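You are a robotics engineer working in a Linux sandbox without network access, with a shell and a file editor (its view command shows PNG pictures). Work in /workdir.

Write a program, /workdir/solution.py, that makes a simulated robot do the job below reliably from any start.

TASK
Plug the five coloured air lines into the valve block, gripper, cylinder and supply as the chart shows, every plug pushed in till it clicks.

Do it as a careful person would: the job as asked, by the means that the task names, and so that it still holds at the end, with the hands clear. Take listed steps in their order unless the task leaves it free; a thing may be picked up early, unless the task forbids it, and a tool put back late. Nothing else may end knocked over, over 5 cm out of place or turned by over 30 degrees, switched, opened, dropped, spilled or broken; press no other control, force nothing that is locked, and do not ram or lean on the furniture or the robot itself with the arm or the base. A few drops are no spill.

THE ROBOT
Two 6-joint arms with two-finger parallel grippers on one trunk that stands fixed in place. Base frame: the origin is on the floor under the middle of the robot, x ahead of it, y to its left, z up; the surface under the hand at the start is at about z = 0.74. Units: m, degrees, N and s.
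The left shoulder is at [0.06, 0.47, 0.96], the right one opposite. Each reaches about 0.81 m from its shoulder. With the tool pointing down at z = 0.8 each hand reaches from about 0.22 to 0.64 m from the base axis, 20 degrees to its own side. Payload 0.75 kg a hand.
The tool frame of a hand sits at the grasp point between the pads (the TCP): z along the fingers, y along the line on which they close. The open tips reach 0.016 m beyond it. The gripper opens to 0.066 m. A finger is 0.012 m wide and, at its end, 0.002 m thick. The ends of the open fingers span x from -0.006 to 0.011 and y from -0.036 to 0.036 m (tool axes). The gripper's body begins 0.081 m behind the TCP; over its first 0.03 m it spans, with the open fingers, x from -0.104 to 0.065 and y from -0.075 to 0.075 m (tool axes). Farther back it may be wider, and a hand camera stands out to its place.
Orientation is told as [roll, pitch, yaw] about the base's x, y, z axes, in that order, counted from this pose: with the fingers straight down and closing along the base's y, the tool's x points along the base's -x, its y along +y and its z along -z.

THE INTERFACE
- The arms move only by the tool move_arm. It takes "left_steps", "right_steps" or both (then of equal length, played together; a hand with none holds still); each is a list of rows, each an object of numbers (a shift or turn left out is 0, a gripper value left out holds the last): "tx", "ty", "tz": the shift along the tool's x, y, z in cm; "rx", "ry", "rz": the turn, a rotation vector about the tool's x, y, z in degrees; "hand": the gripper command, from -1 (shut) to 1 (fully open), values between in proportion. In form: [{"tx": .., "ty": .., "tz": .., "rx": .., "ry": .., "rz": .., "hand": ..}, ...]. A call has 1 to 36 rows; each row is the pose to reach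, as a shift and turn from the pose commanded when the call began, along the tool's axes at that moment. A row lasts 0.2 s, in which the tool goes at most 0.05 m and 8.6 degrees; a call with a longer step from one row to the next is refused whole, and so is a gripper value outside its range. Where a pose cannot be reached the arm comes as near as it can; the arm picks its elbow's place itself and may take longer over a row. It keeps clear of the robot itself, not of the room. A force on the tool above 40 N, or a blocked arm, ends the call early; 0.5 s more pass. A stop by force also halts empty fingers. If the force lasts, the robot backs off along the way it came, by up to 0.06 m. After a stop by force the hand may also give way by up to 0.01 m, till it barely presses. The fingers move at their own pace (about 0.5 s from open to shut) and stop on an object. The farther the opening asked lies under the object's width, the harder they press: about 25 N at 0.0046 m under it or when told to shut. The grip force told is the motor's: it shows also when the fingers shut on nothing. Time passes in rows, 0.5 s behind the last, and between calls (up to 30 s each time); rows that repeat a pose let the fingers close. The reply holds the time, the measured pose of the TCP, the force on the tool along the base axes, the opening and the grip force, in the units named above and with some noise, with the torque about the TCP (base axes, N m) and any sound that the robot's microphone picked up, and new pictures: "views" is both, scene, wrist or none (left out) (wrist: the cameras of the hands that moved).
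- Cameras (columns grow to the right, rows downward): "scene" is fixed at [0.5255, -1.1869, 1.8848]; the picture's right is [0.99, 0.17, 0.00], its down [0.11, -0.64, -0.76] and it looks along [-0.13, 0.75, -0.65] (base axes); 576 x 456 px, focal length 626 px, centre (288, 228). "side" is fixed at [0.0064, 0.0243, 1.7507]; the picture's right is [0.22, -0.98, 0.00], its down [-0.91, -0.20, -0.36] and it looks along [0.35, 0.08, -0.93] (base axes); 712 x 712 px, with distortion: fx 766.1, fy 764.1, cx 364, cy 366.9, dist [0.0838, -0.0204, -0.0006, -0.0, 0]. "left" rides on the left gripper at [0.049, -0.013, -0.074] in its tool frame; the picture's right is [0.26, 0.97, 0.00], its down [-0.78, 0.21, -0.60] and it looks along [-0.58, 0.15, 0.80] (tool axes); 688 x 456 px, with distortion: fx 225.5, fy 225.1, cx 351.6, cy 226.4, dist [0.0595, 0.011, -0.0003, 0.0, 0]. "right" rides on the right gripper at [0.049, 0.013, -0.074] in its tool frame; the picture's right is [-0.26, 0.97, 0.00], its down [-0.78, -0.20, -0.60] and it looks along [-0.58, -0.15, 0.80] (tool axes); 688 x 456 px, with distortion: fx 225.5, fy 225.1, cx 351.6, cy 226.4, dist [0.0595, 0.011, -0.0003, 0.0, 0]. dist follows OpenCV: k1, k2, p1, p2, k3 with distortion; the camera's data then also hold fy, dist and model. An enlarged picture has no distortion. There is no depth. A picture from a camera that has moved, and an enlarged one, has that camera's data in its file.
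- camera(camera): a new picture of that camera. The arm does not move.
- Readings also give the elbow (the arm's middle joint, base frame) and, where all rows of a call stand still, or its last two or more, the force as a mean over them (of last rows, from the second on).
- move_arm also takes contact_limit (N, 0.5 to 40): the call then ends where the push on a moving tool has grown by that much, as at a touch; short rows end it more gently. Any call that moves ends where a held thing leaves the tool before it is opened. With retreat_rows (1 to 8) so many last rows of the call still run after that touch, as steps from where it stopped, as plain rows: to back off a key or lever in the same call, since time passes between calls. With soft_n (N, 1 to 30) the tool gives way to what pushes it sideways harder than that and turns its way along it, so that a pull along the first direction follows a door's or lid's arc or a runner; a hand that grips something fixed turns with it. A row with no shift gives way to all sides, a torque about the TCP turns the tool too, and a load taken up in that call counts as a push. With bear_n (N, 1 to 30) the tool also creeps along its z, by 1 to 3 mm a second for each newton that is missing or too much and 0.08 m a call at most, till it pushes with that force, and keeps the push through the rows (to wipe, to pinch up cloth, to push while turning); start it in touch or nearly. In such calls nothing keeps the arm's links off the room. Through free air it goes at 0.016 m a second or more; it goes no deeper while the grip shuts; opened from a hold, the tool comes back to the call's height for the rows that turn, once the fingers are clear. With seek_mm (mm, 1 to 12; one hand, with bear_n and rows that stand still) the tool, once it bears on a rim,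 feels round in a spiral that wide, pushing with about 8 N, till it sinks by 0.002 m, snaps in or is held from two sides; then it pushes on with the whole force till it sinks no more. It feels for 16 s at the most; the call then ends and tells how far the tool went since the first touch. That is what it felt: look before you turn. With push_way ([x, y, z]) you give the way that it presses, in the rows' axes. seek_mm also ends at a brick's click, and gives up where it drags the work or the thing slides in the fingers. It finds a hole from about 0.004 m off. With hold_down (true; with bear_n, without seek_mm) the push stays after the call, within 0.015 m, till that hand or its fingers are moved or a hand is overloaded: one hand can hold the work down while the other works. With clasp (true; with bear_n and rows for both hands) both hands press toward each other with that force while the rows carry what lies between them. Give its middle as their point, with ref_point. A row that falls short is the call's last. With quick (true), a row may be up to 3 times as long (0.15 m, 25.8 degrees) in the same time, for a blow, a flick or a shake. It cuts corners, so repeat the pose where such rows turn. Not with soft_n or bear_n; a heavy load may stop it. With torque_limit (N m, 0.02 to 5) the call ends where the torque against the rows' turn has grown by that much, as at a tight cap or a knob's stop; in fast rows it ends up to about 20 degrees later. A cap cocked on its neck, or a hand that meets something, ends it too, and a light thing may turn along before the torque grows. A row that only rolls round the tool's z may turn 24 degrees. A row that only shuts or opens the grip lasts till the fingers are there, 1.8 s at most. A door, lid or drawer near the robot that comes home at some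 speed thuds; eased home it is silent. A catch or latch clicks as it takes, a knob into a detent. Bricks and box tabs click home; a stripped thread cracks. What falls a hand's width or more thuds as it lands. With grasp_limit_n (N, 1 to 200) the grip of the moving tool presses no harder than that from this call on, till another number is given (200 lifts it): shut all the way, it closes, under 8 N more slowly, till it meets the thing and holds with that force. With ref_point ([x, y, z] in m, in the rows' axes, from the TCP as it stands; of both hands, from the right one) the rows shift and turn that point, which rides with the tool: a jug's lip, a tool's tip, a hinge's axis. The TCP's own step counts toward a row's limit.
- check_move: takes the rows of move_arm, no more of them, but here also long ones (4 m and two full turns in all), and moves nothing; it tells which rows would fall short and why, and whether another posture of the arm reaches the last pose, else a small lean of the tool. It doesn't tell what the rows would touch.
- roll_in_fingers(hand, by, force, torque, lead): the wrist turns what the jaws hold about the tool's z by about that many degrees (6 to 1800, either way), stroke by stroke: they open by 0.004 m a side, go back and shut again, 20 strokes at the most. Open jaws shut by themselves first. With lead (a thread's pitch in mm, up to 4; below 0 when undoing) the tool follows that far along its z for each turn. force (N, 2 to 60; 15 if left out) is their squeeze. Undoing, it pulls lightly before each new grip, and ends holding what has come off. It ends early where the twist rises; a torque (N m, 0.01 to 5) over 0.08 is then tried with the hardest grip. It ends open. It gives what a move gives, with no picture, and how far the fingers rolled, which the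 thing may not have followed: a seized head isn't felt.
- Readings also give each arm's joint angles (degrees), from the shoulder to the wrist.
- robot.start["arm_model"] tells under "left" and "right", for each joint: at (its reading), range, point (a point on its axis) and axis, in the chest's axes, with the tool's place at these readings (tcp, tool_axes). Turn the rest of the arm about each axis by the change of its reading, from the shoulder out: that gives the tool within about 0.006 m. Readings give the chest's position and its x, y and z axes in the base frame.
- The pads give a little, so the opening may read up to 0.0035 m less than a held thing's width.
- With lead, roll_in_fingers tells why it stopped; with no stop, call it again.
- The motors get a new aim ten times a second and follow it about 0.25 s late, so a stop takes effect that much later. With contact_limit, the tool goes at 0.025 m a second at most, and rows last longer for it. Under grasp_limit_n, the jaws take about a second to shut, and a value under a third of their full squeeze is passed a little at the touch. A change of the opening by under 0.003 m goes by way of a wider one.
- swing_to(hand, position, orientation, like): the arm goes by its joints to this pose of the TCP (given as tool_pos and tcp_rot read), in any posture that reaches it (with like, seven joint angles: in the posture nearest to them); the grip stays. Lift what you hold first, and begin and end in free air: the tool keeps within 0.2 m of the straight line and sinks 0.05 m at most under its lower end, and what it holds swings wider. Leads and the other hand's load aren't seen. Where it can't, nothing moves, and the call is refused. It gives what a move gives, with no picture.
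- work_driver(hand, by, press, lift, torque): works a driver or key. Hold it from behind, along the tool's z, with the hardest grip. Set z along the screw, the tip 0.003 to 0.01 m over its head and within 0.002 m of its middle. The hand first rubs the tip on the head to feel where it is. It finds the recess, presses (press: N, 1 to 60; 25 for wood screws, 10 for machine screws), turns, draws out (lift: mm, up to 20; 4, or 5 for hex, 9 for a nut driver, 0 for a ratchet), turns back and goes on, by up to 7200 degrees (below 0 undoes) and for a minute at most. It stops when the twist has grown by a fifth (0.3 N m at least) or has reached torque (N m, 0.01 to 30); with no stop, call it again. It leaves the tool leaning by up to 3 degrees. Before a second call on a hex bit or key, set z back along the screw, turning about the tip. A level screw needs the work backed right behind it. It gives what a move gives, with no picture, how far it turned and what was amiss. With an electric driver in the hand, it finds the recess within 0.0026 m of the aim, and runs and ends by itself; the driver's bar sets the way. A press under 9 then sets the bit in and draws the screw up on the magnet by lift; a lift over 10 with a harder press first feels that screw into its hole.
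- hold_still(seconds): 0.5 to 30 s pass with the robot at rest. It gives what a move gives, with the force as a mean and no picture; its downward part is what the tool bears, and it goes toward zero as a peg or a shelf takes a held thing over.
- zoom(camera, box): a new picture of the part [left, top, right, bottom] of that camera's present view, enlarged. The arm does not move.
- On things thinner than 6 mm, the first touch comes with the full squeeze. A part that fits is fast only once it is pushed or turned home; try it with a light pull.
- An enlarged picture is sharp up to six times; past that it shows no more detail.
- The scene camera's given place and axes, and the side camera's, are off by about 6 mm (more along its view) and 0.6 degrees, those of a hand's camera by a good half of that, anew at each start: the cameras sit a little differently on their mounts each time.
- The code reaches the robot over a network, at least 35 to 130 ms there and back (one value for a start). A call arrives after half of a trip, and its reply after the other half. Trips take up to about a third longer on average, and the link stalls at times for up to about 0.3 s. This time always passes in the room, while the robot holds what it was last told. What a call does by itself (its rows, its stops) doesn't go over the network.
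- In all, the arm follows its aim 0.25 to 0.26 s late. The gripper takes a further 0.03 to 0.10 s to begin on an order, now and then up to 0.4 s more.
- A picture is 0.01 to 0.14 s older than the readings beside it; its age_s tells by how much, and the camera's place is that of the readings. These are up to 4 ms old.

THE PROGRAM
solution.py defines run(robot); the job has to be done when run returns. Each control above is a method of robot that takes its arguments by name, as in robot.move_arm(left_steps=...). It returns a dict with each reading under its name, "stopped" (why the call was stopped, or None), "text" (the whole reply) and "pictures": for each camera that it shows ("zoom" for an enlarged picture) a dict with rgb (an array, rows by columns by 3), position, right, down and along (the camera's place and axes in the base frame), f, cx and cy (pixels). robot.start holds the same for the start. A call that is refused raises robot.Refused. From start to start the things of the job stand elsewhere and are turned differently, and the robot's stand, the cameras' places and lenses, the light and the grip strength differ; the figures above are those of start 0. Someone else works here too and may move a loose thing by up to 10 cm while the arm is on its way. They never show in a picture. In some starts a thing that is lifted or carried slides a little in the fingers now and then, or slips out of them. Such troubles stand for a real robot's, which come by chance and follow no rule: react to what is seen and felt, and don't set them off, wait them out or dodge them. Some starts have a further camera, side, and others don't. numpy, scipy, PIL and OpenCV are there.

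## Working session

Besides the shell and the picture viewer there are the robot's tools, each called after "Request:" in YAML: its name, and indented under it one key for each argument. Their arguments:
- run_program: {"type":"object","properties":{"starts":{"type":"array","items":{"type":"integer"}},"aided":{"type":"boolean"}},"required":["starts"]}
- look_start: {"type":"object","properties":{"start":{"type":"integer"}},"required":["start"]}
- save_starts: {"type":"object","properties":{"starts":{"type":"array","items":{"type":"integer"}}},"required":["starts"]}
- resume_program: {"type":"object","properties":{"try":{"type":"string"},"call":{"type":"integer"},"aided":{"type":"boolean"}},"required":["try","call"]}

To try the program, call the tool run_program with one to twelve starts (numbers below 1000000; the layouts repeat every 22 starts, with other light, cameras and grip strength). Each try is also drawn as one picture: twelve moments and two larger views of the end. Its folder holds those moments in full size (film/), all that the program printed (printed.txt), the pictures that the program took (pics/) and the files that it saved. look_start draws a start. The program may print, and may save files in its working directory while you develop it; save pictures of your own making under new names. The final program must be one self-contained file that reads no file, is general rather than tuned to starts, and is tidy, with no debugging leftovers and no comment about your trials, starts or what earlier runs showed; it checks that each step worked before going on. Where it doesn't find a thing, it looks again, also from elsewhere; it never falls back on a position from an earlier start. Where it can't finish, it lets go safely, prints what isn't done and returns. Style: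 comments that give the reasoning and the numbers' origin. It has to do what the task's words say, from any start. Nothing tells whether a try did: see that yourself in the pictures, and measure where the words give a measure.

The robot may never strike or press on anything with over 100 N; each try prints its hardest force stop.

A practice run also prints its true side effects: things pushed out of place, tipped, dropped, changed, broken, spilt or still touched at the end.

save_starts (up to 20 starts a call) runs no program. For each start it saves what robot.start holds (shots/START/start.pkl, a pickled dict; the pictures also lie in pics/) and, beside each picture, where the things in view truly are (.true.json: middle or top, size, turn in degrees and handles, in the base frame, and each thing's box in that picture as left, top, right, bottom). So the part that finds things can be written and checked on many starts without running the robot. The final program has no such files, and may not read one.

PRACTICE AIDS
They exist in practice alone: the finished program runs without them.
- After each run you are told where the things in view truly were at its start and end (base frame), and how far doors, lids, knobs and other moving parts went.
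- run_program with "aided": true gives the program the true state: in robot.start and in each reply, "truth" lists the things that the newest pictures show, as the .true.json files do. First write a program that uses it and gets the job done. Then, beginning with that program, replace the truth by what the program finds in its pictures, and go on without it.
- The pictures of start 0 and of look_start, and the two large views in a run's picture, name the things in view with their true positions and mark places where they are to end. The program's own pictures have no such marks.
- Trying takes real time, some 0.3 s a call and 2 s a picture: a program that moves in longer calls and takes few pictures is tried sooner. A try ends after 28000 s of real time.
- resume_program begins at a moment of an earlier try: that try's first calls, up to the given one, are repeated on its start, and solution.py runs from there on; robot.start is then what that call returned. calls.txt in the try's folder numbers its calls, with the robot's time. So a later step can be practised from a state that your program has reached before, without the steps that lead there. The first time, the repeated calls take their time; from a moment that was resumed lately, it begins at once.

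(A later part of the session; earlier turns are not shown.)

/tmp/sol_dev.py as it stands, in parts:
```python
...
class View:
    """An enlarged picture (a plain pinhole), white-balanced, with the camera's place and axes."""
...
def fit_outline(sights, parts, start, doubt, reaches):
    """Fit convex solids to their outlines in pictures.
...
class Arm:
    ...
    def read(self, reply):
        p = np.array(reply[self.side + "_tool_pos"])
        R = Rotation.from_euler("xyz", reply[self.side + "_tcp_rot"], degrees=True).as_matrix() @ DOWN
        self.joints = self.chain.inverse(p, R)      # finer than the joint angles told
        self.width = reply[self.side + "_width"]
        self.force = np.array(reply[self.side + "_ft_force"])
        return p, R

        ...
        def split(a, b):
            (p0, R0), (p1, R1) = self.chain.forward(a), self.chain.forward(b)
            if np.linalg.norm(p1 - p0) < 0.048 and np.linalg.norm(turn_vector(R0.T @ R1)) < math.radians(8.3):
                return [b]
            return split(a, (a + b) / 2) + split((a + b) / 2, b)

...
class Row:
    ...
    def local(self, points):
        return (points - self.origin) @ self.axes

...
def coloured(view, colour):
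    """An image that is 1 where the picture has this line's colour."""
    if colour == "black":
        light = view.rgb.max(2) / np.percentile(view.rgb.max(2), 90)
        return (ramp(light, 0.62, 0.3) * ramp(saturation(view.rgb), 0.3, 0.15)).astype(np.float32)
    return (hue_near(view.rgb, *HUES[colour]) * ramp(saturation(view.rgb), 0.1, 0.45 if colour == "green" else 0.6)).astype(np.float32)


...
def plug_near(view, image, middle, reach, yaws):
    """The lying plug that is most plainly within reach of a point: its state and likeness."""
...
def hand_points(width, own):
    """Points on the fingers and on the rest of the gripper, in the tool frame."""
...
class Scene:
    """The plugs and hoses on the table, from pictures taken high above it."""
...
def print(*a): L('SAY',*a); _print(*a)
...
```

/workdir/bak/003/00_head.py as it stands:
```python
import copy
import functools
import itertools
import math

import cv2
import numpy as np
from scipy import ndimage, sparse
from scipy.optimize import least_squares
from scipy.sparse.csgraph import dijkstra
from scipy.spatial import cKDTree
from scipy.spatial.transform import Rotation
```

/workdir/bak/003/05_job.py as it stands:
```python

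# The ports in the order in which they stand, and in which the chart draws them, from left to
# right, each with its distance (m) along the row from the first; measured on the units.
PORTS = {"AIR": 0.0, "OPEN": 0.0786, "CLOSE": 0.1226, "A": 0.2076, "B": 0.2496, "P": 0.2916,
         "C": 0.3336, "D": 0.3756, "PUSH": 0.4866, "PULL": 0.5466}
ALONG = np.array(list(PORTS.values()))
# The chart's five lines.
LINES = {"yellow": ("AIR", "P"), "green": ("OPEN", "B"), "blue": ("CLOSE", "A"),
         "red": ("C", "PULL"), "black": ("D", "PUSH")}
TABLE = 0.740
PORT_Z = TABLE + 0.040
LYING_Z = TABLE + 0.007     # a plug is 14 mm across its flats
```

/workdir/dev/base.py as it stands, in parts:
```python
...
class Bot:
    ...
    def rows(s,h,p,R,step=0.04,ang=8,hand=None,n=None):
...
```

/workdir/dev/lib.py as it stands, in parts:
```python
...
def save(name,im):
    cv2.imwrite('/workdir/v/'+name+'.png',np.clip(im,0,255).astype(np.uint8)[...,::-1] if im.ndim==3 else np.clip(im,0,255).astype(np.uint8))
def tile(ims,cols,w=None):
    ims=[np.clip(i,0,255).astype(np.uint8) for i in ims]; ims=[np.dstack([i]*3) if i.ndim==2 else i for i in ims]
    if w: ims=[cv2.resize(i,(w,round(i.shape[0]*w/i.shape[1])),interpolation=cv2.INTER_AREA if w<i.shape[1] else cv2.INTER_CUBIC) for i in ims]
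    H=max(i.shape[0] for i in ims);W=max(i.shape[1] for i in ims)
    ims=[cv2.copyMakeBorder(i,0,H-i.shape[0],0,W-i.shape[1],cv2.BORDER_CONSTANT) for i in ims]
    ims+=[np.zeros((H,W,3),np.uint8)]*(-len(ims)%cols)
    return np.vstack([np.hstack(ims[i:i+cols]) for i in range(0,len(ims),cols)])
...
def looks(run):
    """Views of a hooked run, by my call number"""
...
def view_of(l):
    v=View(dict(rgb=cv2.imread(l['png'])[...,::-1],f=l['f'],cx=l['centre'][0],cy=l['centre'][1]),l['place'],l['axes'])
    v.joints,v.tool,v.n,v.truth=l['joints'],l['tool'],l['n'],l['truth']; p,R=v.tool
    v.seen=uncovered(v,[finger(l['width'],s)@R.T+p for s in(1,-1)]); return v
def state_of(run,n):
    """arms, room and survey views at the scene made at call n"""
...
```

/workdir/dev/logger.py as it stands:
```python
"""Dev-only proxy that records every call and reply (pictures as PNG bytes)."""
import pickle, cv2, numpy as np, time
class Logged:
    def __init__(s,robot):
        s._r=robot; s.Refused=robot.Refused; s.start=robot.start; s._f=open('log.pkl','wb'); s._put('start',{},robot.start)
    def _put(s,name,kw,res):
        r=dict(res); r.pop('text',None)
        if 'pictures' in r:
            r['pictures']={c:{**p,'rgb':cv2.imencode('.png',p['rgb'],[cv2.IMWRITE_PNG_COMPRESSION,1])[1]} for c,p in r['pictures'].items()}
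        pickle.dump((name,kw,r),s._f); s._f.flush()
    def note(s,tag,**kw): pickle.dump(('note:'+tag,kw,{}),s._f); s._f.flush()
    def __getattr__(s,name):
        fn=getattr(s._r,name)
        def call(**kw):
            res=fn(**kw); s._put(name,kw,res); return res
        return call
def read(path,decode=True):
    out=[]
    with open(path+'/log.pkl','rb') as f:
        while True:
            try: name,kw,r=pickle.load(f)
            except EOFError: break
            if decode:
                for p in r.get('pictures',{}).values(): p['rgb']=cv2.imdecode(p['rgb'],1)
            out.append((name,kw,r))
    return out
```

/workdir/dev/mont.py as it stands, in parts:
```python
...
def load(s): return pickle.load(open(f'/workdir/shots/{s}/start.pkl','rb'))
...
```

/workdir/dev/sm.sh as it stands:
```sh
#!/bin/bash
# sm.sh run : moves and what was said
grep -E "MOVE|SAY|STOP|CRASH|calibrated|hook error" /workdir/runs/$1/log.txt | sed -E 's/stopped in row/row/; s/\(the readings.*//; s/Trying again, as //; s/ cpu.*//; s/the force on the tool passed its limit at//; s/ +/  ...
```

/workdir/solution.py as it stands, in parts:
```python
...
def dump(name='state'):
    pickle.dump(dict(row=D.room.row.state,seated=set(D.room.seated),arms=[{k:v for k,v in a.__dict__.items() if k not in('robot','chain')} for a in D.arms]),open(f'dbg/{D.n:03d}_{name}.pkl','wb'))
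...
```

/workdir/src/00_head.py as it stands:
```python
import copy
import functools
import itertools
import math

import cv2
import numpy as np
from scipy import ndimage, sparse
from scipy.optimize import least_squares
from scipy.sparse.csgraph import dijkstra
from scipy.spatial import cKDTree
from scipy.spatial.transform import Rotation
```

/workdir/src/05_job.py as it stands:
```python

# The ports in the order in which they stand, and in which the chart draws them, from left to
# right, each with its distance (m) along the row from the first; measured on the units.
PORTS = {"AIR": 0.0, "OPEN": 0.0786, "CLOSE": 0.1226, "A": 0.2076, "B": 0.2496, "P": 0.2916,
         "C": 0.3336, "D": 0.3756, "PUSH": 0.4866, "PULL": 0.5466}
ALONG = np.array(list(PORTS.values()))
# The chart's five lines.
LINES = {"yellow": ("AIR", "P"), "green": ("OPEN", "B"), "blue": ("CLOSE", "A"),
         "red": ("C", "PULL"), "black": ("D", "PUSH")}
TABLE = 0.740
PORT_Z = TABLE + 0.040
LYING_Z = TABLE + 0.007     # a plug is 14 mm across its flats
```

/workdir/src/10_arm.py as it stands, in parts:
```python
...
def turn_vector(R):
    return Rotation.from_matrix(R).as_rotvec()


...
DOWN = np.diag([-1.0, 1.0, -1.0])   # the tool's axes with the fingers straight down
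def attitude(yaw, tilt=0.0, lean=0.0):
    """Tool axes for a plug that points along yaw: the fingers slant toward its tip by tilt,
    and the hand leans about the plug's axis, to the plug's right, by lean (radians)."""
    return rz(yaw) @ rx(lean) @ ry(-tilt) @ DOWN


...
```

```bash
cd /workdir; cat dev/mo.py; ls runs/014_start2/dbg | grep scene.jpg | tr '\n' ' '; cd runs/014_start2/dbg; python3 /workdir/dev/mo.py /workdir/v/a.png 3 560 044_scene.jpg 104_scene.jpg 163_scene.jpg 243_scene.jpg 351_scene.jpg 441_scene.jpg 476_scene.jpg 507_scene.jpg 547_scene.jpg 690_scene.jpg 714_scene.jpg 744_scene.jpg
```

```text
import sys,cv2,numpy as np
# mo.py out cols width files...
out,cols,w=sys.argv[1],int(sys.argv[2]),int(sys.argv[3]); ims=[]
for f in sys.argv[4:]:
    im=cv2.imread(f); im=cv2.resize(im,(w,round(im.shape[0]*w/im.shape[1])),interpolation=cv2.INTER_AREA if w<im.shape[1] else cv2.INTER_CUBIC)
    cv2.putText(im,f.split('/')[-1][:-4],(4,16),0,0.55,(255,0,255),2); ims.append(im)
rows=[]
for i in range(0,len(ims),cols):
    r=ims[i:i+cols]; h=max(x.shape[0] for x in r)
    r=[cv2.copyMakeBorder(x,0,h-x.shape[0],0,0,cv2.BORDER_CONSTANT) for x in r]
    r+= [np.zeros((h,w,3),np.uint8)]*(cols-len(r)); rows.append(np.hstack(r))
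cv2.imwrite(out,np.vstack(rows))
044_scene.jpg 072_scene.jpg 1005_scene.jpg 1026_scene.jpg 1035_scene.jpg 1044_scene.jpg 104_scene.jpg 1069_scene.jpg 163_scene.jpg 178_scene.jpg 194_scene.jpg 216_scene.jpg 243_scene.jpg 255_scene.jpg 268_scene.jpg 292_scene.jpg 332_scene.jpg 351_scene.jpg 382_scene.jpg 405_scene.jpg 441_scene.jpg 476_scene.jpg 507_scene.jpg 547_scene.jpg 573_scene.jpg 594_scene.jpg 610_scene.jpg 631_scene.jpg 650_scene.jpg 668_scene.jpg 690_scene.jpg 714_scene.jpg 744_scene.jpg 769_scene.jpg 791_scene.jpg 804_scene.jpg 825_scene.jpg 850_scene.jpg 870_scene.jpg 887_scene.jpg 908_scene.jpg 930_scene.jpg 953_scene.jpg 973_scene.jpg 992_scene.jpg 
```

View /workdir/v/a.png

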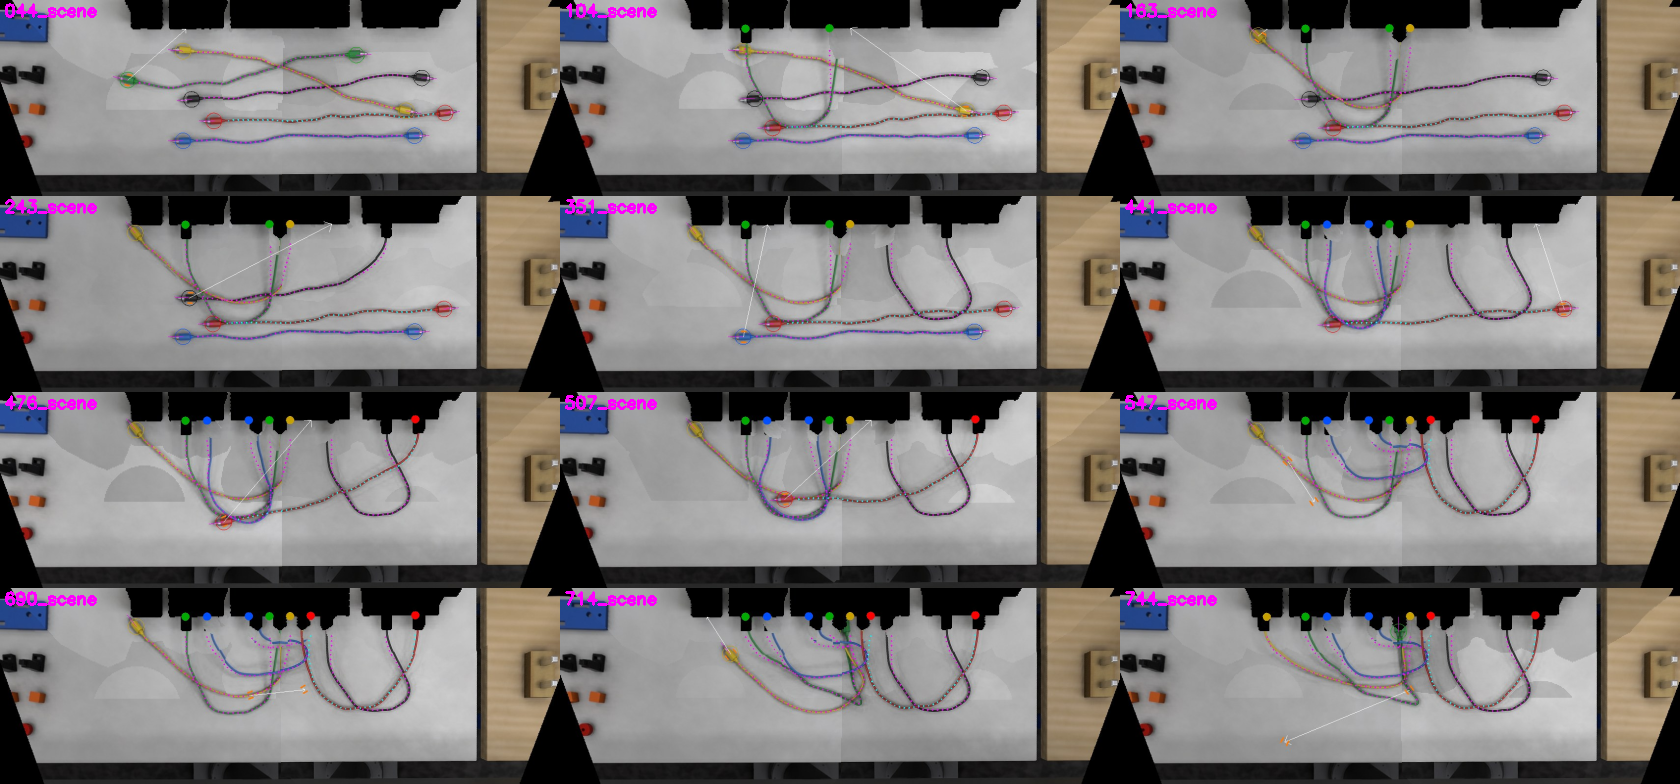

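```bash
cd /workdir/dev; cat > /tmp/p.py <<'E'
exec(open('/workdir/dev/lib.py').read())
for run in ['014_start2','014_start3','014_start4','014_start6','014_start7','014_start11','014_start0','014_start1']:
    LK=looks(run); last={}
    print(run)
    for n,l in LK.items():
        for t in l['truth']:
            c=np.array(t['centre'])
            if abs(c[2]-0.78)<0.008 and c[0]>0.46:
                key=t['name'][:3],round(c[1]/0.02)
                key=next((k for k in last if k[0]==key[0] and abs(last[k][-1][1][1]-c[1])<0.01),key)
                h=last.setdefault(key,[])
                if not h or np.abs(h[-1][1]-c).max()>0.0012: h.append((n,c))
    for k,h in last.items():
        h=[(n,c) for n,c in h]
        print('  ',k[0],' '.join(f'{n}:{c[0]*1e3:.1f},{c[2]*1e3-780:.0f}' for n,c in h if c[0]>h[-1][1][0]-0.012))
E
python3 /tmp/p.py | head -60
```

```text
014_start2
   gre 65:489.0,-1 707:487.0,0
   gre 97:489.0,-1
   yel 156:489.0,-1
   bla 236:489.0,-1
   bla 325:489.0,-1
   blu 375:489.0,0
   blu 434:488.0,0
   red 469:488.0,-1
   red 540:489.0,0
   yel 737:489.0,0
014_start3
   yel 65:539.0,-1
   yel 95:538.0,0
   bla 139:539.0,0 379:537.0,0
   bla 206:539.0,0
   gre 238:538.0,0 468:539.0,1
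   blu 265:539.0,0 545:539.0,0
   blu 317:539.0,0
   red 355:539.0,-1
   red 437:539.0,-1
   gre 665:538.0,0
014_start4
   yel 65:539.0,0
   yel 93:538.0,0 377:538.0,-2
   bla 122:539.0,0
   bla 177:538.0,-1
   blu 216:539.0,-1
   blu 245:538.0,-1
   red 273:539.0,0
   red 302:539.0,0 371:538.0,1 385:537.0,0
   gre 330:539.0,0
   gre 439:539.0,0
014_start6
   yel 63:538.0,0
   yel 89:539.0,-1
   gre 119:539.0,-1
   gre 171:539.0,-1
   bla 198:539.0,0
   bla 261:539.0,-1
   blu 290:539.0,-1
   blu 343:539.0,-1
   red 372:539.0,0
   red 402:539.0,0
014_start7
   gre 66:488.0,-1
   gre 97:489.0,-1
   bla 124:489.0,0
   bla 153:489.0,0
   blu 184:489.0,0 258:488.0,0
   blu 212:489.0,-1
   red 240:489.0,0
   red 340:489.0,1
   yel 369:489.0,-1
   yel 399:489.0,0
014_start11
   yel 74:539.0,0
   yel 101:539.0,0 444:536.0,0
   blu 131:539.0,0
   blu 177:539.0,0
```

```bash
cd /workdir/dev; cat > /tmp/p.py <<'E'
exec(open('/workdir/dev/lib.py').read())
LK=looks('014_start2')
for n,l in LK.items():
    if 460<n<750:
        print(n,[ (np.round(np.array(t['centre'])*1e3,1).tolist()) for t in l['truth'] if t['name'].startswith('green')])
print(LK[469]['truth'][0])
LK=looks('014_start11')
for n,l in list(LK.items())[-12:]:
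        print(n,[ (np.round(np.array(t['centre'])*1e3,1).tolist()) for t in l['truth'] if t['name'].startswith('yellow')])
E
python3 /tmp/p.py | awk 'NR%2==1 || NR>58'; sed -n '/^\[690 /,/^\[714 /p' ../runs/014_start2/log.txt | sed -E 's/ +/ /g' | cut -c1-150
```

```text
469 [[489.0, 262.0, 780.0], [489.0, 92.0, 779.0]]
474 [[489.0, 262.0, 780.0], [489.0, 92.0, 779.0]]
479 [[489.0, 262.0, 780.0], [489.0, 92.0, 779.0]]
500 [[489.0, 262.0, 780.0], [489.0, 92.0, 779.0]]
505 [[489.0, 262.0, 780.0], [489.0, 92.0, 779.0]]
510 [[489.0, 262.0, 780.0], [489.0, 92.0, 779.0]]
522 [[489.0, 262.0, 780.0], [489.0, 92.0, 779.0]]
540 [[489.0, 262.0, 780.0], [489.0, 92.0, 779.0]]
545 [[489.0, 262.0, 780.0], [489.0, 92.0, 779.0]]
550 [[489.0, 262.0, 780.0], [489.0, 92.0, 779.0]]
568 [[489.0, 262.0, 780.0], [489.0, 92.0, 779.0]]
573 [[489.0, 262.0, 780.0], [489.0, 92.0, 779.0]]
587 [[489.0, 262.0, 780.0], [489.0, 92.0, 779.0]]
592 [[489.0, 262.0, 780.0], [489.0, 92.0, 779.0]]
597 [[489.0, 262.0, 780.0], [489.0, 92.0, 779.0]]
605 [[489.0, 262.0, 780.0], [489.0, 92.0, 779.0]]
610 [[489.0, 262.0, 780.0], [489.0, 92.0, 779.0]]
624 [[489.0, 262.0, 780.0], [489.0, 92.0, 779.0]]
629 [[489.0, 262.0, 780.0], [489.0, 92.0, 779.0]]
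634 [[489.0, 262.0, 780.0], [489.0, 92.0, 779.0]]
645 [[489.0, 262.0, 780.0], [489.0, 92.0, 779.0]]
650 [[489.0, 262.0, 780.0], [489.0, 92.0, 779.0]]
661 [[489.0, 262.0, 780.0], [489.0, 92.0, 779.0]]
666 [[489.0, 262.0, 780.0], [489.0, 92.0, 779.0]]
671 [[489.0, 262.0, 780.0], [489.0, 92.0, 779.0]]
685 [[489.0, 262.0, 780.0], [489.0, 92.0, 779.0]]
690 [[489.0, 262.0, 780.0], [489.0, 92.0, 779.0]]
707 [[487.0, 262.0, 780.0], [481.0, 64.0, 747.0]]
712 [[487.0, 262.0, 780.0], [481.0, 64.0, 747.0]]
716 [[487.0, 262.0, 780.0], [481.0, 64.0, 747.0]]
724 [[487.0, 262.0, 780.0], [481.0, 64.0, 747.0]]
727 [[487.0, 262.0, 780.0], [480.0, 72.0, 747.0]]
737 [[487.0, 262.0, 780.0], [480.0, 72.0, 747.0]]
739 [[487.0, 262.0, 780.0], [480.0, 72.0, 747.0]]
742 [[487.0, 262.0, 780.0], [480.0, 72.0, 747.0]]
744 [[487.0, 262.0, 780.0], [480.0, 72.0, 747.0]]
747 [[487.0, 262.0, 780.0], [480.0, 72.0, 747.0]]
{'name': 'red hose plug', 'centre': [0.294, 0.19, 0.747], 'size': [0.014, 0.014, 0.045], 'yaw': 10.0, 'tilt': 90, 'foot_top_z': [0.74, 0.754]}
500 [[539.0, 289.0, 780.0], [536.0, 0.0, 780.0]]
502 [[539.0, 289.0, 780.0], [536.0, 0.0, 780.0]]
505 [[539.0, 289.0, 780.0], [536.0, 0.0, 780.0]]
507 [[539.0, 289.0, 780.0], [536.0, 0.0, 780.0]]
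509 [[539.0, 289.0, 780.0], [536.0, 0.0, 780.0]]
517 [[539.0, 289.0, 780.0], [536.0, 0.0, 780.0]]
520 [[539.0, 289.0, 780.0], [536.0, 0.0, 780.0]]
528 [[539.0, 289.0, 780.0], [536.0, 0.0, 780.0]]
538 [[539.0, 289.0, 780.0], [536.0, 0.0, 780.0]]
540 [[539.0, 289.0, 780.0], [536.0, 0.0, 780.0]]
543 [[539.0, 289.0, 780.0], [536.0, 0.0, 780.0]]
545 [[539.0, 289.0, 780.0], [536.0, 0.0, 780.0]]
[690 943] scene [683, 685, 688, 690] yel:SL430 gre:SS430 blu:SS410 red:SS435 bla:SS425
[690 943] MOVE yellow hose right [-161.2 -210.6] 102 t/l [ 20. -22.] w/a [14. 0.] -> [-150. -320.] cpu 0.16
[692 948] hose moved [0.5 0.1 0. ] -0.00
[693 950] settle [-0.2 1.1 -1.7] F [ -6.3 -17.5 4. ]
[697 954] settle [-0.3 0.6 3.4] F [ 8.7 20.1 -4.2]
[698 955] grip 0.00 -> 2.90 tip z 2.66 F [2.9 5.5 0. ]
[702 960] grip 14.00 -> 13.10 tip z 6.61 F [-2.3 -5.5 4.9]
[704 962] grip 20.00 -> 19.40 tip z 7.87 F [-1.4 -3. -0.7]
[706 967] heard pop
[714 975] scene [707, 709, 712, 714] yel:SL425 gre:Ss465 blu:SS410 red:SS435 bla:SS425
```

```bash
cd /workdir; grep -c "heard pop" runs/014_start*/log.txt; for r in 3 4 6 7 11; do echo == $r; dev/sm.sh 014_start$r | grep -B1 -E "SAY|STOP" | grep -v "^--" | sed -E 's/ t\/l//; s/w\/a //'; done; cat dev/lk.py
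```

```text
runs/014_start0/log.txt:0
runs/014_start1/log.txt:0
runs/014_start11/log.txt:0
runs/014_start2/log.txt:1
runs/014_start3/log.txt:2
runs/014_start4/log.txt:0
runs/014_start6/log.txt:0
runs/014_start7/log.txt:0
== 3
[ 72 108] MOVE yellow plug right [ -37.6 -387.3] -75 [20. 20.] [22. -3.] -> P
[ 80 121] STOP row 1 (right hand): 40 N 
[170 230] MOVE black plug right [-118.4 -161.5] 90 [ 12. -20.] [22. -3.] -> D
[172 236] SAY the black plug is not where it was seen.
[272 364] MOVE blue plug right [-212.2 -501.3] -95 [28. 0.] [22. -3.] -> A
[299 396] STOP row 1 (right hand): 40 N 
[386 504] MOVE red plug right [-268.1 -193. ] 110 [ 20. -20.] [22. -7.] -> C
[394 516] STOP row 1 (right hand): 40 N 
[395 517] SAY the fingers did not close on the red plug alone.
[475 616] MOVE green hose left [-114.9 -79.1] 41 [ 20. -12.] [14. 0.] -> [-210. -80.]
[482 626] STOP row 2 (left hand): 40 N 
[552 717] MOVE green plug left [-102.2 -54.5] 27 [ 36. -10.] [22. -7.] -> OPEN
[555 724] SAY the green plug is not where it was seen.
[565 737] MOVE green plug left [-102.2 -55.3] 27 [ 36. -10.] [22. -7.] -> OPEN
[568 744] SAY the green plug is not where it was seen.
[578 756] MOVE green hose left [-144.6 -79.1] -148 [5. 0.] [14. 0.] -> [-180. -50.]
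[586 771] STOP row 2 (left hand): 40 N 
[598 786] MOVE green hose right [-210.7 -181.4] 89 [5. 0.] [14. 0.] -> [-210. -275.]
[607 799] SAY the fingers did not close on the green hose alone.
[645 855] MOVE green plug left [-127.4 -113.5] 35 [20. 0.] [22. -3.] -> OPEN
[673 890] SAY All ten plugs have clicked in and show in their ports.
== 4
[129 198] MOVE black plug left [ -31. -124.3] 75 [ 28. -20.] [22. -3.] -> D
[137 212] STOP row 1 (left hand): 40 N 
[138 214] SAY the fingers did not close on the black plug alone.
[148 227] MOVE black plug left [ -28.1 -121.3] 70 [ 28. -20.] [22. -3.] -> D
[172 259] STOP row 1 (left hand): the arm was blocked; the commanded pose is now the measured one
[361 513] MOVE green plug left [-120.7 -396.5] -75 [36. 0.] [22. -3.] -> B
[382 546] SAY the green plug did not click into B.
[417 594] MOVE green plug left [-171.9 -253. ] -65 [28. 0.] [22. -3.] -> B
[447 635] SAY All ten plugs have clicked in and show in their ports.
== 6
[379 501] MOVE red plug right [-263.1 -187.3] 105 [28. 0.] [22. -3.] -> C
[410 544] SAY All ten plugs have clicked in and show in their ports.
== 7
[247 340] MOVE red plug right [-200.1 -149. ] 92 [ 20. -10.] [22. 1.] -> C
[266 367] STOP row 1 (right hand): 40 N 
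[306 406] SAY the red plug did not click into C.
[376 497] MOVE yellow plug left [-162.9 61.6] 75 [20. 0.] [22. -3.] -> AIR
[407 538] SAY All ten plugs have clicked in and show in their ports.
== 11
[236 321] MOVE black plug right [-244.8 -205.9] 110 [28. 10.] [22. -7.] -> D
[238 327] SAY the black plug is not where it was seen.
[338 458] MOVE green plug left [-44.1 -12.2] 90 [ 28. -20.] [22. -7.] -> OPEN
[344 469] STOP row 2 (left hand): 47 N 
[354 482] MOVE green plug left [-43.8 -12. ] 90 [ 28. -20.] [22. -7.] -> OPEN
[361 495] STOP row 2 (left hand): 42 N 
[371 508] MOVE green hose left [-43.4 -57.2] 85 [ 5. -12.] [14. 0.] -> [-105. -215.]
[379 521] STOP row 2 (left hand): 42 N 
[389 534] MOVE green hose left [-43.4 -72.2] 85 [ 5. -12.] [14. 0.] -> [-120. -230.]
[397 548] STOP row 2 (left hand): 40 N 
[407 561] MOVE green hose left [ -45.1 -102. ] -90 [20. 12.] [14. 0.] -> [-150. -260.]
[415 574] STOP row 2 (left hand): 42 N 
[507 704] MOVE green plug left [-200.8 -426.6] -90 [28. 20.] [22. -3.] -> B
[546 750] SAY All ten plugs have clicked in and show in their ports.
"""lk.py run n1 n2 ... : montage of looks (dbg jpg if there is one)"""
from lib import *
run=sys.argv[1]; LK=looks(run); ims=[]
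for n in map(int,sys.argv[2:]):
    g=glob.glob(f'/workdir/runs/{run}/dbg/{n:03d}_*.jpg'); g=[x for x in g if 'scene' not in x]
    im=np.ascontiguousarray(cv2.imread(g[0] if g else LK[n]['png'])[...,::-1]); cv2.putText(im,str(n),(6,24),0,0.8,(255,0,255),2); ims.append(im)
save('a',tile(ims,min(4,len(ims)),460 if len(ims)>3 else 600))
```

```bash
cd /workdir/dev; cat > lk2.py <<'E'
"""lk2.py run:n ... : montage of looks from several runs"""
from lib import *
ims=[]; C={}
for a in sys.argv[1:]:
    run,n=a.split(':'); n=int(n); LK=C.get(run) or C.setdefault(run,looks(run))
    g=[x for x in glob.glob(f'/workdir/runs/{run}/dbg/{n:03d}_*.jpg') if 'scene' not in x]
    im=np.ascontiguousarray(cv2.imread(g[0] if g else LK[n]['png'])[...,::-1]); cv2.putText(im,a,(6,24),0,0.8,(255,0,255),2); ims.append(im)
save('a',tile(ims,min(4,len(ims)),440 if len(ims)>3 else 600))
E
python3 lk2.py 014_start0:163 014_start0:176 014_start2:245 014_start2:258 014_start3:172 014_start3:555 014_start11:238 014_start0:346; grep -B6 -A3 "heard pop" ../runs/014_start3/log.txt | sed -E 's/ +/ /g' | cut -c1-140
```

```text
[362 467] scene [355, 357, 360, 362] yel:SS430 gre:S?300 blu:SS435 red:SL430 bla:SS420
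[362 467] MOVE green hose left [-150.4 -283.2] -112 t/l [20. 22.] w/a [14. 0.] -> [-255. -155.] cpu 0.28
[364 473] hose moved [ 1.2 -0.5 0. ] 3.00
[365 474] settle [ 0.7 -1.9 -0.4] F [-10.4 16.9 4. ]
[369 478] settle [ 1.6 -0.9 3.8] F [-0.2 0.8 16.4]
[370 479] grip 0.00 -> 2.40 tip z 3.61 F [ 2.7 -0.6 16.3]
[372 484] heard pop
[374 487] grip 14.00 -> 14.30 tip z 6.44 F [-1.5 0.8 1.5]
[376 488] grip 20.00 -> 20.40 tip z 7.74 F [-0.8 1.1 -0.1]
[386 504] scene [379, 381, 384, 386] yel:SS430 gre:LL425 blu:SS440 red:SL425 bla:SS305
--
[492 639] scene [485, 487, 490, 492] yel:SS430 gre:SL425 blu:SS440 red:SS430 bla:SS165
[492 639] MOVE green hose left [-159.8 -124.9] 46 t/l [5. 0.] w/a [14. 0.] -> [-255. -110.] cpu 0.34
[495 646] hose moved [-0.7 0.7 0. ] 0.00
[499 650] settle [ 1.4 -1.9 2.1] F [ 1. -2.5 -6.4]
[503 654] settle [2.4 0.2 2.7] F [-9.4 14.8 13.1]
[504 655] grip 0.00 -> 2.00 tip z 2.37 F [-7.2 9.8 12.8]
[507 659] heard pop
[508 665] grip 14.00 -> 9.60 tip z 3.05 F [ 3.4 3.3 10.1]
[510 667] grip 20.00 -> 17.60 tip z 3.36 F [ 2.4 -2.1 -0.3]
[520 679] scene [513, 515, 518, 520] yel:SS425 gre:SL420 blu:SL440 red:SS430 bla:SS165
```

View /workdir/v/a.png

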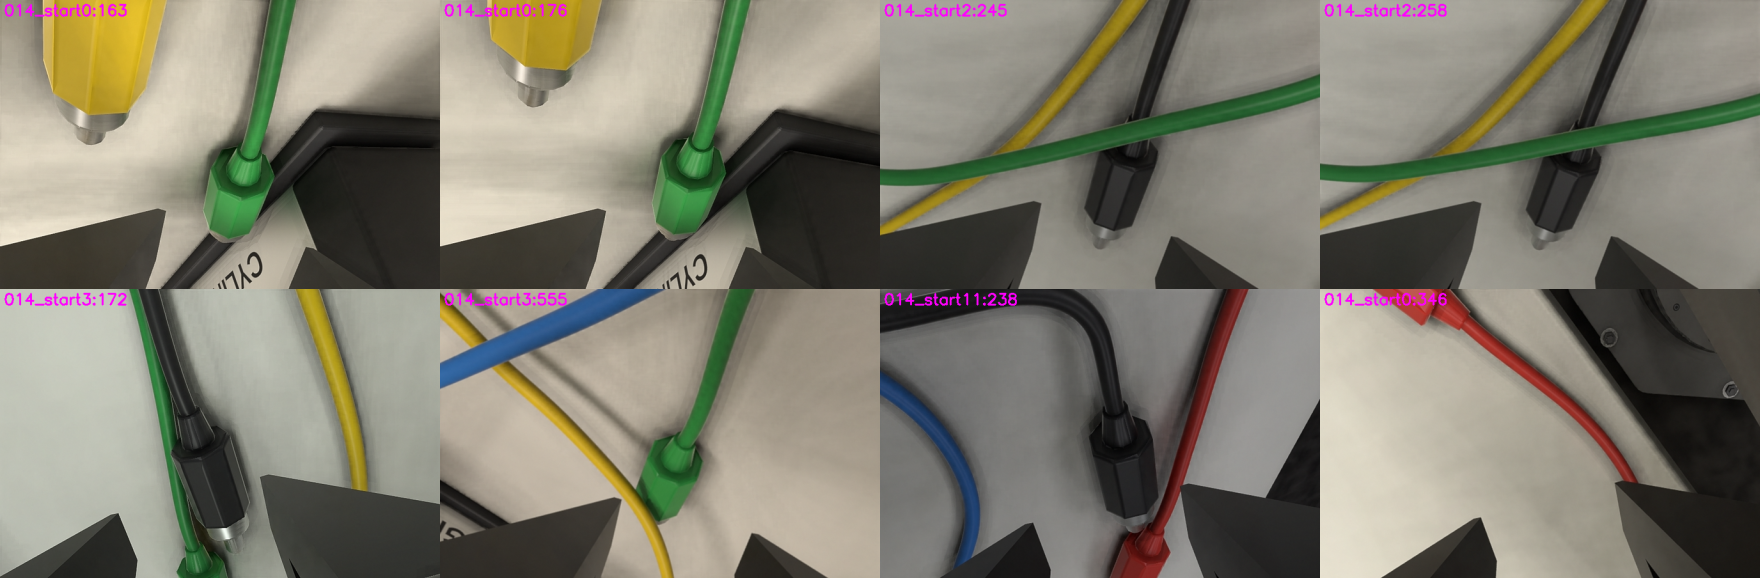

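```bash
cd /workdir/dev; cat > /tmp/p.py <<'E'
exec(open('/workdir/dev/lib.py').read())
import re
for run,n,col in [('014_start0',163,'green'),('014_start2',245,'black'),('014_start3',172,'black'),('014_start3',555,'green'),('014_start11',238,'black')]:
    LK=looks(run); v=view_of(LK[n]); L=open(f'/workdir/runs/{run}/log.txt').read().split('\n')
    mv=[l for l in L if ' MOVE ' in l and int(l[1:].split()[0])<n][-1]; n0=int(mv[1:].split()[0])
    arms,room,views=state_of(run,n0); sc=Scene(views,room)
    xy=np.array(list(map(float,re.findall(r'\[([-\d. ]+)\]',mv[10:])[0].split())))/1e3
    e=min([e for e in sc.ends[col] if e.state is not None],key=lambda e:np.linalg.norm(room.row.local(e.state[:3])[:2]-xy))
    T=min([t for t in v.truth if t['name'].startswith(col)],key=lambda t:np.linalg.norm(t['centre']-e.state[:3]))
    im=coloured(v,col)
    for reach in (0.01,0.02):
        r,l=plug_near(v,im,e.state,reach,e.state[3]+np.radians([-20,-10,0,10,20]))
        ex,sh=fit_outline([(v,im,v.seen)],plug_parts,r,np.array([0.002,0.002,0.0007,0.1,0.05,0.1]),(0.003,0.002,0.0015,0.001,0.001))
        print(run,n,'survey-truth',(e.state[:3]-T['centre'])*1e3,'rough-survey',(r[:2]-e.state[:2])*1e3,np.degrees(r[3]-e.state[3]).round(),'like %.2f share %.2f'%(l,sh),'exact-truth',(ex[:3]-T['centre'])*1e3,T['tilt'])
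E
python3 /tmp/p.py; ls ../shots/0 ../shots/0/pics | head -20; python3 -c "
import json;d=json.load(open('/workdir/shots/0/pics/000_scene.true.json'));print(type(d), str(d)[:900])"
```

```text
014_start0 163 survey-truth [-5.58 -5.06  0.  ] rough-survey [ 10.67 -10.33] 8.0 like 0.97 share 0.26 exact-truth [  3.69 -15.79  -0.14] 90
014_start0 163 survey-truth [-5.58 -5.06  0.  ] rough-survey [ 10.67 -10.33] 8.0 like 0.97 share 0.26 exact-truth [  3.69 -15.79  -0.14] 90
014_start2 245 survey-truth [1.04 2.07 0.  ] rough-survey [-1.67  9.33] -2.0 like 0.87 share 0.54 exact-truth [-0.79  9.47 -0.14] 90
014_start2 245 survey-truth [1.04 2.07 0.  ] rough-survey [-1.67  9.33] -2.0 like 0.87 share 0.54 exact-truth [-0.79  9.47 -0.14] 90
014_start3 172 survey-truth [ 4.47 -9.19  0.  ] rough-survey [0. 9.] 0.0 like 0.90 share 0.78 exact-truth [ 5.13 -1.05 -0.1 ] 89
014_start3 172 survey-truth [ 4.47 -9.19  0.  ] rough-survey [0. 9.] 0.0 like 0.90 share 0.78 exact-truth [ 5.13 -1.05 -0.1 ] 89
014_start3 555 survey-truth [-0.95 -2.29  0.  ] rough-survey [9.67 5.33] 0.0 like 0.96 share 0.76 exact-truth [ 5.74  0.63 -0.58] 90
014_start3 555 survey-truth [-0.95 -2.29  0.  ] rough-survey [9.67 5.33] 0.0 like 0.96 share 0.76 exact-truth [ 5.74  0.63 -0.58] 90
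014_start11 238 survey-truth [ 8.22 -4.93  0.  ] rough-survey [-2.33  9.67] -3.0 like 0.90 share 0.47 exact-truth [ 6.71  3.81 -0.16] 90
014_start11 238 survey-truth [ 8.22 -4.93  0.  ] rough-survey [-2.33  9.67] -3.0 like 0.90 share 0.47 exact-truth [ 6.71  3.81 -0.16] 90
../shots/0:
pics
start.pkl

../shots/0/pics:
000_left.json
000_left.png
000_left.true.json
000_right.json
000_right.png
000_right.true.json
000_scene.json
000_scene.png
000_scene.true.json
000_side.json
000_side.png
000_side.true.json
<class 'dict'> {'time_s': 0.0, 'things': [{'name': 'red air line', 'centre': [0.243, 0.086, 0.743], 'corners': [[0.229, -0.13, 0.747], [0.229, -0.13, 0.747], [0.258, 0.301, 0.747], [0.258, 0.301, 0.747]], 'top_z': 0.747, 'box': [243, 190, 285, 292]}, {'name': 'red hose plug', 'centre': [0.259, 0.322, 0.747], 'size': [0.014, 0.014, 0.045], 'yaw': -13.0, 'tilt': 90, 'foot_top_z': [0.74, 0.754]}, {'name': 'red hose plug', 'centre': [0.227, -0.151, 0.747], 'size': [0.014, 0.014, 0.045], 'yaw': -12.0, 'tilt': 90, 'foot_top_z': [0.74, 0.754], 'box': [237, 291, 245, 305]}, {'name': 'blue air line', 'centre': [0.32, 0.213, 0.743], 'corners': [[0.303, -0.002, 0.747], [0.303, -0.002, 0.747], [0.337, 0.429, 0.747], [0.337, 0.429, 0.747]], 'top_z': 0.747, 'box': [281, 169, 317, 260]}, {'name': 'blue hose plug', 'centre': [0.339, 0.45, 0.747], 'size': [0.014, 0.014, 0.045], 'yaw': -12.0, 'tilt': 90, 'foot_top_z': [
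```

```bash
cd /workdir/dev; cat > layouts.py <<'E'
from lib import *
def layout(s):
    P={}
    chart=None
    for f in glob.glob(f'/workdir/shots/{s}/pics/*.true.json'):
        for t in json.load(open(f))['things']:
            if t['name'].endswith('hose plug'): P.setdefault(t['name'].split()[0],set()).add(tuple(t['centre'][:2]))
            if 'air line chart' in t['name']: chart=t['centre']
    return P,chart
if __name__=='__main__':
    COL=dict(red=(220,30,30),green=(20,150,40),blue=(30,80,220),yellow=(220,180,0),black=(0,0,0))
    ims=[]
    for s in range(22):
        P,ch=layout(s)
        st=pickle.load(open(f'/workdir/shots/{s}/start.pkl','rb'))
        v=View(st['pictures']['side']) if 'side' in st['pictures'] else None
        print(s,ch,{c[:3]:[(round(x*1e3),round(y*1e3)) for x,y in sorted(p,key=lambda q:-q[1])] for c,p in P.items()})
E
python3 layouts.py | sed -E "s/[ ']//g"; grep -h calibrated ../runs/01*/log.txt
```

```text
0[0.706,0.021,0.873]{red:[(259,322),(227,-151)],blu:[(339,450),(301,-23)],yel:[(373,436),(450,-33)],bla:[(451,247),(424,-227)],gre:[(442,397),(494,-74)]}
1None{red:[(267,69),(235,-404)],blu:[(387,242),(495,-219)],yel:[(341,65),(324,-409)],bla:[(479,54),(472,-420)],gre:[(382,152),(385,-322)]}
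2[0.71,0.091,0.873]{red:[(312,211),(327,-264)],blu:[(272,273),(281,-202)],yel:[(456,270),(332,-185)],bla:[(356,254),(398,-217)],gre:[(398,382),(446,-85)]}
3None{red:[(279,137),(277,-337)],blu:[(339,162),(338,-313)],yel:[(406,277),(509,-186)],bla:[(495,111),(402,-343)],gre:[(450,69),(487,-377)]}
4None{red:[(298,234),(309,-240)],blu:[(347,270),(342,-205)],yel:[(523,378),(480,-95)],bla:[(522,146),(486,-327)],gre:[(468,284),(435,-189)]}
5[0.674,-0.038,0.873]{red:[(266,264),(258,-210)],blu:[(299,413),(303,-62)],yel:[(434,250),(448,-225)],bla:[(366,275),(360,-199)],gre:[(333,354),(418,-113)]}
6None{red:[(292,154),(281,-320)],blu:[(325,264),(297,-210)],yel:[(423,323),(506,-144)],bla:[(408,136),(466,-335)],gre:[(529,206),(518,-268)]}
7None{red:[(318,47),(248,-421)],blu:[(290,110),(298,-354)],yel:[(334,219),(315,-255)],bla:[(466,141),(459,-334)],gre:[(399,275),(391,-196)]}
8None{red:[(325,183),(334,-291)],blu:[(395,420),(341,-50)],yel:[(332,286),(373,-186)],bla:[(541,205),(516,-269)],gre:[(423,353),(504,-115)]}
9[0.72,0.162,0.873]{red:[(263,280),(245,-194)],blu:[(377,434),(443,-35)],yel:[(477,277),(442,-196)],bla:[(441,277),(358,-167)],gre:[(367,308),(409,-163)]}
10None{red:[(262,179),(260,-291)],blu:[(229,261),(279,-207)],yel:[(368,365),(442,-102)],bla:[(454,238),(472,-236)],gre:[(484,254),(405,-200)]}
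11None{red:[(299,133),(291,-342)],blu:[(457,392),(345,-69)],yel:[(474,200),(496,-264)],bla:[(428,301),(542,-159)],gre:[(509,279),(460,-187)]}
12None{red:[(289,242),(305,-232)],blu:[(372,366),(342,-107)],yel:[(497,416),(437,-53)],bla:[(431,202),(498,-261)],gre:[(544,271),(523,-199)]}
13None{red:[(314,172),(292,-302)],blu:[(414,353),(288,-105)],yel:[(542,184),(496,-287)],bla:[(411,183),(543,-272)],gre:[(492,292),(469,-182)]}
14None{red:[(245,210),(253,-265)],blu:[(307,314),(242,-156)],yel:[(366,285),(350,-189)],bla:[(386,138),(321,-332)],gre:[(422,361),(466,-112)]}
15None{red:[(287,226),(323,-233)],blu:[(316,385),(278,-86)],yel:[(417,435),(549,-20)],bla:[(441,278),(446,-196)],gre:[(547,378),(517,-94)]}
16None{red:[(317,208),(280,-265)],blu:[(387,448),(226,54)],yel:[(348,205),(334,-265)],bla:[(520,349),(497,-115)],gre:[(474,442),(524,-28)]}
17None{red:[(318,171),(354,-302)],blu:[(382,387),(491,-75)],yel:[(423,279),(374,-193)],bla:[(488,210),(516,-251)],gre:[(551,336),(467,-129)]}
18None{red:[(285,185),(359,-284)],blu:[(353,275),(289,-194)],yel:[(559,353),(495,-117)],bla:[(417,283),(512,-181)],gre:[(544,195),(449,-268)]}
19None{red:[(363,202),(325,-271)],blu:[(434,451),(543,-11)],yel:[(503,248),(491,-224)],bla:[(433,171),(547,-286)],gre:[(572,445),(450,-14)]}
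20[0.749,-0.107,0.873]{red:[(280,160),(317,-313)],blu:[(393,322),(367,-152)],yel:[(360,164),(362,-311)],bla:[(422,214),(427,-261)],gre:[(451,338),(473,-136)]}
21[0.699,-0.016,0.873]{red:[(252,146),(321,-324)],blu:[(348,254),(324,-219)],yel:[(481,219),(437,-252)],bla:[(366,273),(366,-201)],gre:[(409,159),(481,-308)]}
[ 36    76] calibrated [502.5 342.7   4.1] rms 0.19 [7, 8]
[ 35    60] calibrated [506.6 383.1 -13.7] rms 0.47 [8, 8]
[ 35    59] calibrated [504.3 192.7   6.3] rms 0.29 [8, 8]
[ 43    78] calibrated [562.9 285.7  -9.1] rms 0.21 [8, 10]
[ 35    68] calibrated [500.1 348.6   5.9] rms 0.25 [7, 8]
[ 35    57] calibrated [557.4 189.9  -3.8] rms 0.22 [8, 7]
[ 35    66] calibrated [552.7 292.1   1.1] rms 0.21 [8, 8]
[ 35    64] calibrated [556.5 293.6   0.4] rms 0.34 [8, 8]
[ 35    62] calibrated [501.6 189.6   0.8] rms 0.29 [8, 8]
```

```bash
cd /workdir; cat src/00_head.py src/05_job.py src/10_arm.py > solution.py; cat >> solution.py <<'E'
import pickle,re,time
def run(robot):
    s=robot.start; out=[]; rnd=np.random.default_rng(1)
    side='right'; own=-1
    p0=np.array(s[side+'_tool_pos']); R0=Rotation.from_euler('xyz',s[side+'_tcp_rot'],degrees=True).as_matrix()@DOWN
    for w in (0.022,0.066,0.014):
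        robot.move_arm(right_steps=[{'hand':2*w/0.066-1}]*3)
        poses=[(0.757,90,0,0),(0.8,90,0,0),(0.757,80,20,0),(0.757,80,20,15),(0.757,80,20,-15),(0.757,0,20,0)]
        for k in range(50 if w==0.022 else 6): poses.append((rnd.choice([0.755,0.755,0.775,0.8,0.82]),round(rnd.uniform(-130,130)),round(rnd.uniform(5,36)),round(rnd.uniform(-28,28))))
        for z,yaw,tilt,lean in poses:
            R=attitude(*np.radians([yaw,tilt,lean])); rows=[]; y=0.22
            xs=np.r_[0.36,np.arange(0.305,0.13,-0.005)[:35]]
            for x in xs:
                p=np.array([x,y*own,z]); rows.append(dict(zip(("tx","ty","tz","rx","ry","rz"),map(float,[*(100*(p-p0)@R0),*np.degrees(turn_vector(R0.T@R))]))))
            r=robot.check_move(**{side+'_steps':rows})
            out.append((side,y,z,yaw,tilt,lean,xs,r['text'],w))
    pickle.dump(out,open('probe.pkl','wb'))
E
```

```text
(no output)
```

Request:
run_program:
  starts: [0]

```text
start 0: the program ran to its end; ended at 12 s after 83 calls; force stops 0; side effects: none; picture: runs/017_start0/film.png
truly, at the start (base frame, m): red air line middle [0.243, 0.086, 0.743]; red hose plug middle [0.259, 0.322, 0.747], turned -13.0 degrees; red hose plug middle [0.227, -0.151, 0.747], turned -12.0 degrees; blue air line middle [0.32, 0.213, 0.743]; blue hose plug middle [0.339, 0.45, 0.747], turned -12.0 degrees; blue hose plug middle [0.301, -0.023, 0.747], turned -13.0 degrees; yellow air line middle [0.411, 0.201, 0.743]; yellow hose plug middle [0.373, 0.436, 0.747], turned 4.0 degrees; yellow hose plug middle [0.45, -0.033, 0.747], turned 5.0 degrees; black air line middle [0.441, 0.01, 0.743]; black hose plug middle [0.451, 0.247, 0.747], turned -6.0 degrees; black hose plug middle [0.424, -0.227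, 0.747], turned -11.0 degrees; green air line middle [0.468, 0.162, 0.743]; green hose plug middle [0.442, 0.397, 0.747], turned -3.0 degrees; green hose plug middle [0.494, -0.074, 0.747], turned -2.0 degrees; air line chart middle [0.706, 0.021, 0.873], turned -91.0 degrees
truly, at the end (base frame, m): red air line middle [0.243, 0.086, 0.743]; red hose plug middle [0.259, 0.322, 0.747], turned -13.0 degrees; red hose plug middle [0.227, -0.151, 0.747], turned -12.0 degrees; blue air line middle [0.32, 0.213, 0.743]; blue hose plug middle [0.339, 0.45, 0.747], turned -12.0 degrees; blue hose plug middle [0.301, -0.023, 0.747], turned -13.0 degrees; yellow air line middle [0.411, 0.201, 0.743]; yellow hose plug middle [0.373, 0.436, 0.747], turned 4.0 degrees; yellow hose plug middle [0.45, -0.033, 0.747], turned 5.0 degrees; black air line middle [0.441, 0.01, 0.743]; black hose plug middle [0.451, 0.247, 0.747], turned -6.0 degrees; black hose plug middle [0.424, -0.227, 0.747], turned -11.0 degrees; green air line middle [0.468, 0.162, 0.743]; green hose plug middle [0.442, 0.397, 0.747], turned -3.0 degrees; green hose plug middle [0.494, -0.074, 0.747], turned -2.0 degrees; air line chart middle [0.706, 0.021, 0.873], turned -91.0 degrees
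```

```bash
cd /workdir/dev; cp /tmp/sol_dev.py ../solution.py; cat > /tmp/p.py <<'E'
exec(open('/workdir/dev/lib.py').read())
import re
out=pickle.load(open('/workdir/runs/017_start0/probe.pkl','rb')); data=[]
for side,y,z,yaw,tilt,lean,xs,text,w in out:
    m=re.search(r'\(row (\d+): (.*?); short by ([\d.]+)',text)
    if not m: x=0.13
    elif 'body' not in m.group(2): continue
    else: k=int(m.group(1)); x=xs[k-1]+float(m.group(3))
    data.append((w,z,yaw,tilt,lean,x))
for d in data:
    if d[1:5] in [(0.757,90,0,0),(0.8,90,0,0),(0.757,80,20,0),(0.757,80,20,15),(0.757,80,20,-15),(0.757,0,20,0)]: print(np.round(d,3).tolist())
def limit(d,X,Z,m,wf):
    w,z,yaw,tilt,lean,_=d; R=attitude(*np.radians([yaw,tilt,lean])); P=np.vstack(hand_points(wf or w,-1))@R.T+[0,0,z]
    dz=np.maximum(P[:,2]-Z,0); ok=dz<m+1e-9
    return max((X+np.sqrt(np.maximum(m*m-dz[ok]**2,0))-P[ok,0]).max(initial=0),0.13)
for wf in (None,0.066):
  res=[]
  for Z in np.arange(0.76,0.9,0.005):
    for m in (0,0.01,0.02,0.03,0.04):
        e=np.array([limit(d,0.17-m,Z,m,wf)-d[5] for d in data if d[5]>0.14]); res.append((e.std(),Z,m,0.17-m-e.mean(),(e-e.mean()).min(),(e-e.mean()).max()))
  print(wf,np.round(sorted(res)[:4],4).tolist())
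E
python3 /tmp/p.py
```

```text
[0.022, 0.757, 90.0, 0.0, 0.0, 0.249]
[0.022, 0.8, 90.0, 0.0, 0.0, 0.209]
[0.022, 0.757, 80.0, 20.0, 0.0, 0.256]
[0.022, 0.757, 80.0, 20.0, 15.0, 0.215]
[0.022, 0.757, 0.0, 20.0, 0.0, 0.265]
[0.066, 0.757, 90.0, 0.0, 0.0, 0.249]
[0.066, 0.8, 90.0, 0.0, 0.0, 0.231]
[0.066, 0.757, 80.0, 20.0, 0.0, 0.256]
[0.066, 0.757, 80.0, 20.0, 15.0, 0.23]
[0.066, 0.757, 0.0, 20.0, 0.0, 0.265]
[0.014, 0.757, 90.0, 0.0, 0.0, 0.249]
[0.014, 0.8, 90.0, 0.0, 0.0, 0.205]
[0.014, 0.757, 80.0, 20.0, 0.0, 0.256]
[0.014, 0.757, 80.0, 20.0, 15.0, 0.215]
[0.014, 0.757, 0.0, 20.0, 0.0, 0.265]
None [[0.0045, 0.825, 0.01, 0.1635, -0.005, 0.0285], [0.0045, 0.815, 0.02, 0.1563, -0.0071, 0.0249], [0.0053, 0.835, 0.0, 0.1717, -0.0051, 0.0319], [0.0054, 0.805, 0.03, 0.1497, -0.0095, 0.0222]]
0.066 [[0.0092, 0.815, 0.02, 0.1494, -0.0136, 0.0238], [0.0092, 0.81, 0.03, 0.1402, -0.0135, 0.0245], [0.0093, 0.82, 0.02, 0.1477, -0.0106, 0.0224], [0.0094, 0.825, 0.01, 0.157, -0.01, 0.0221]]
```

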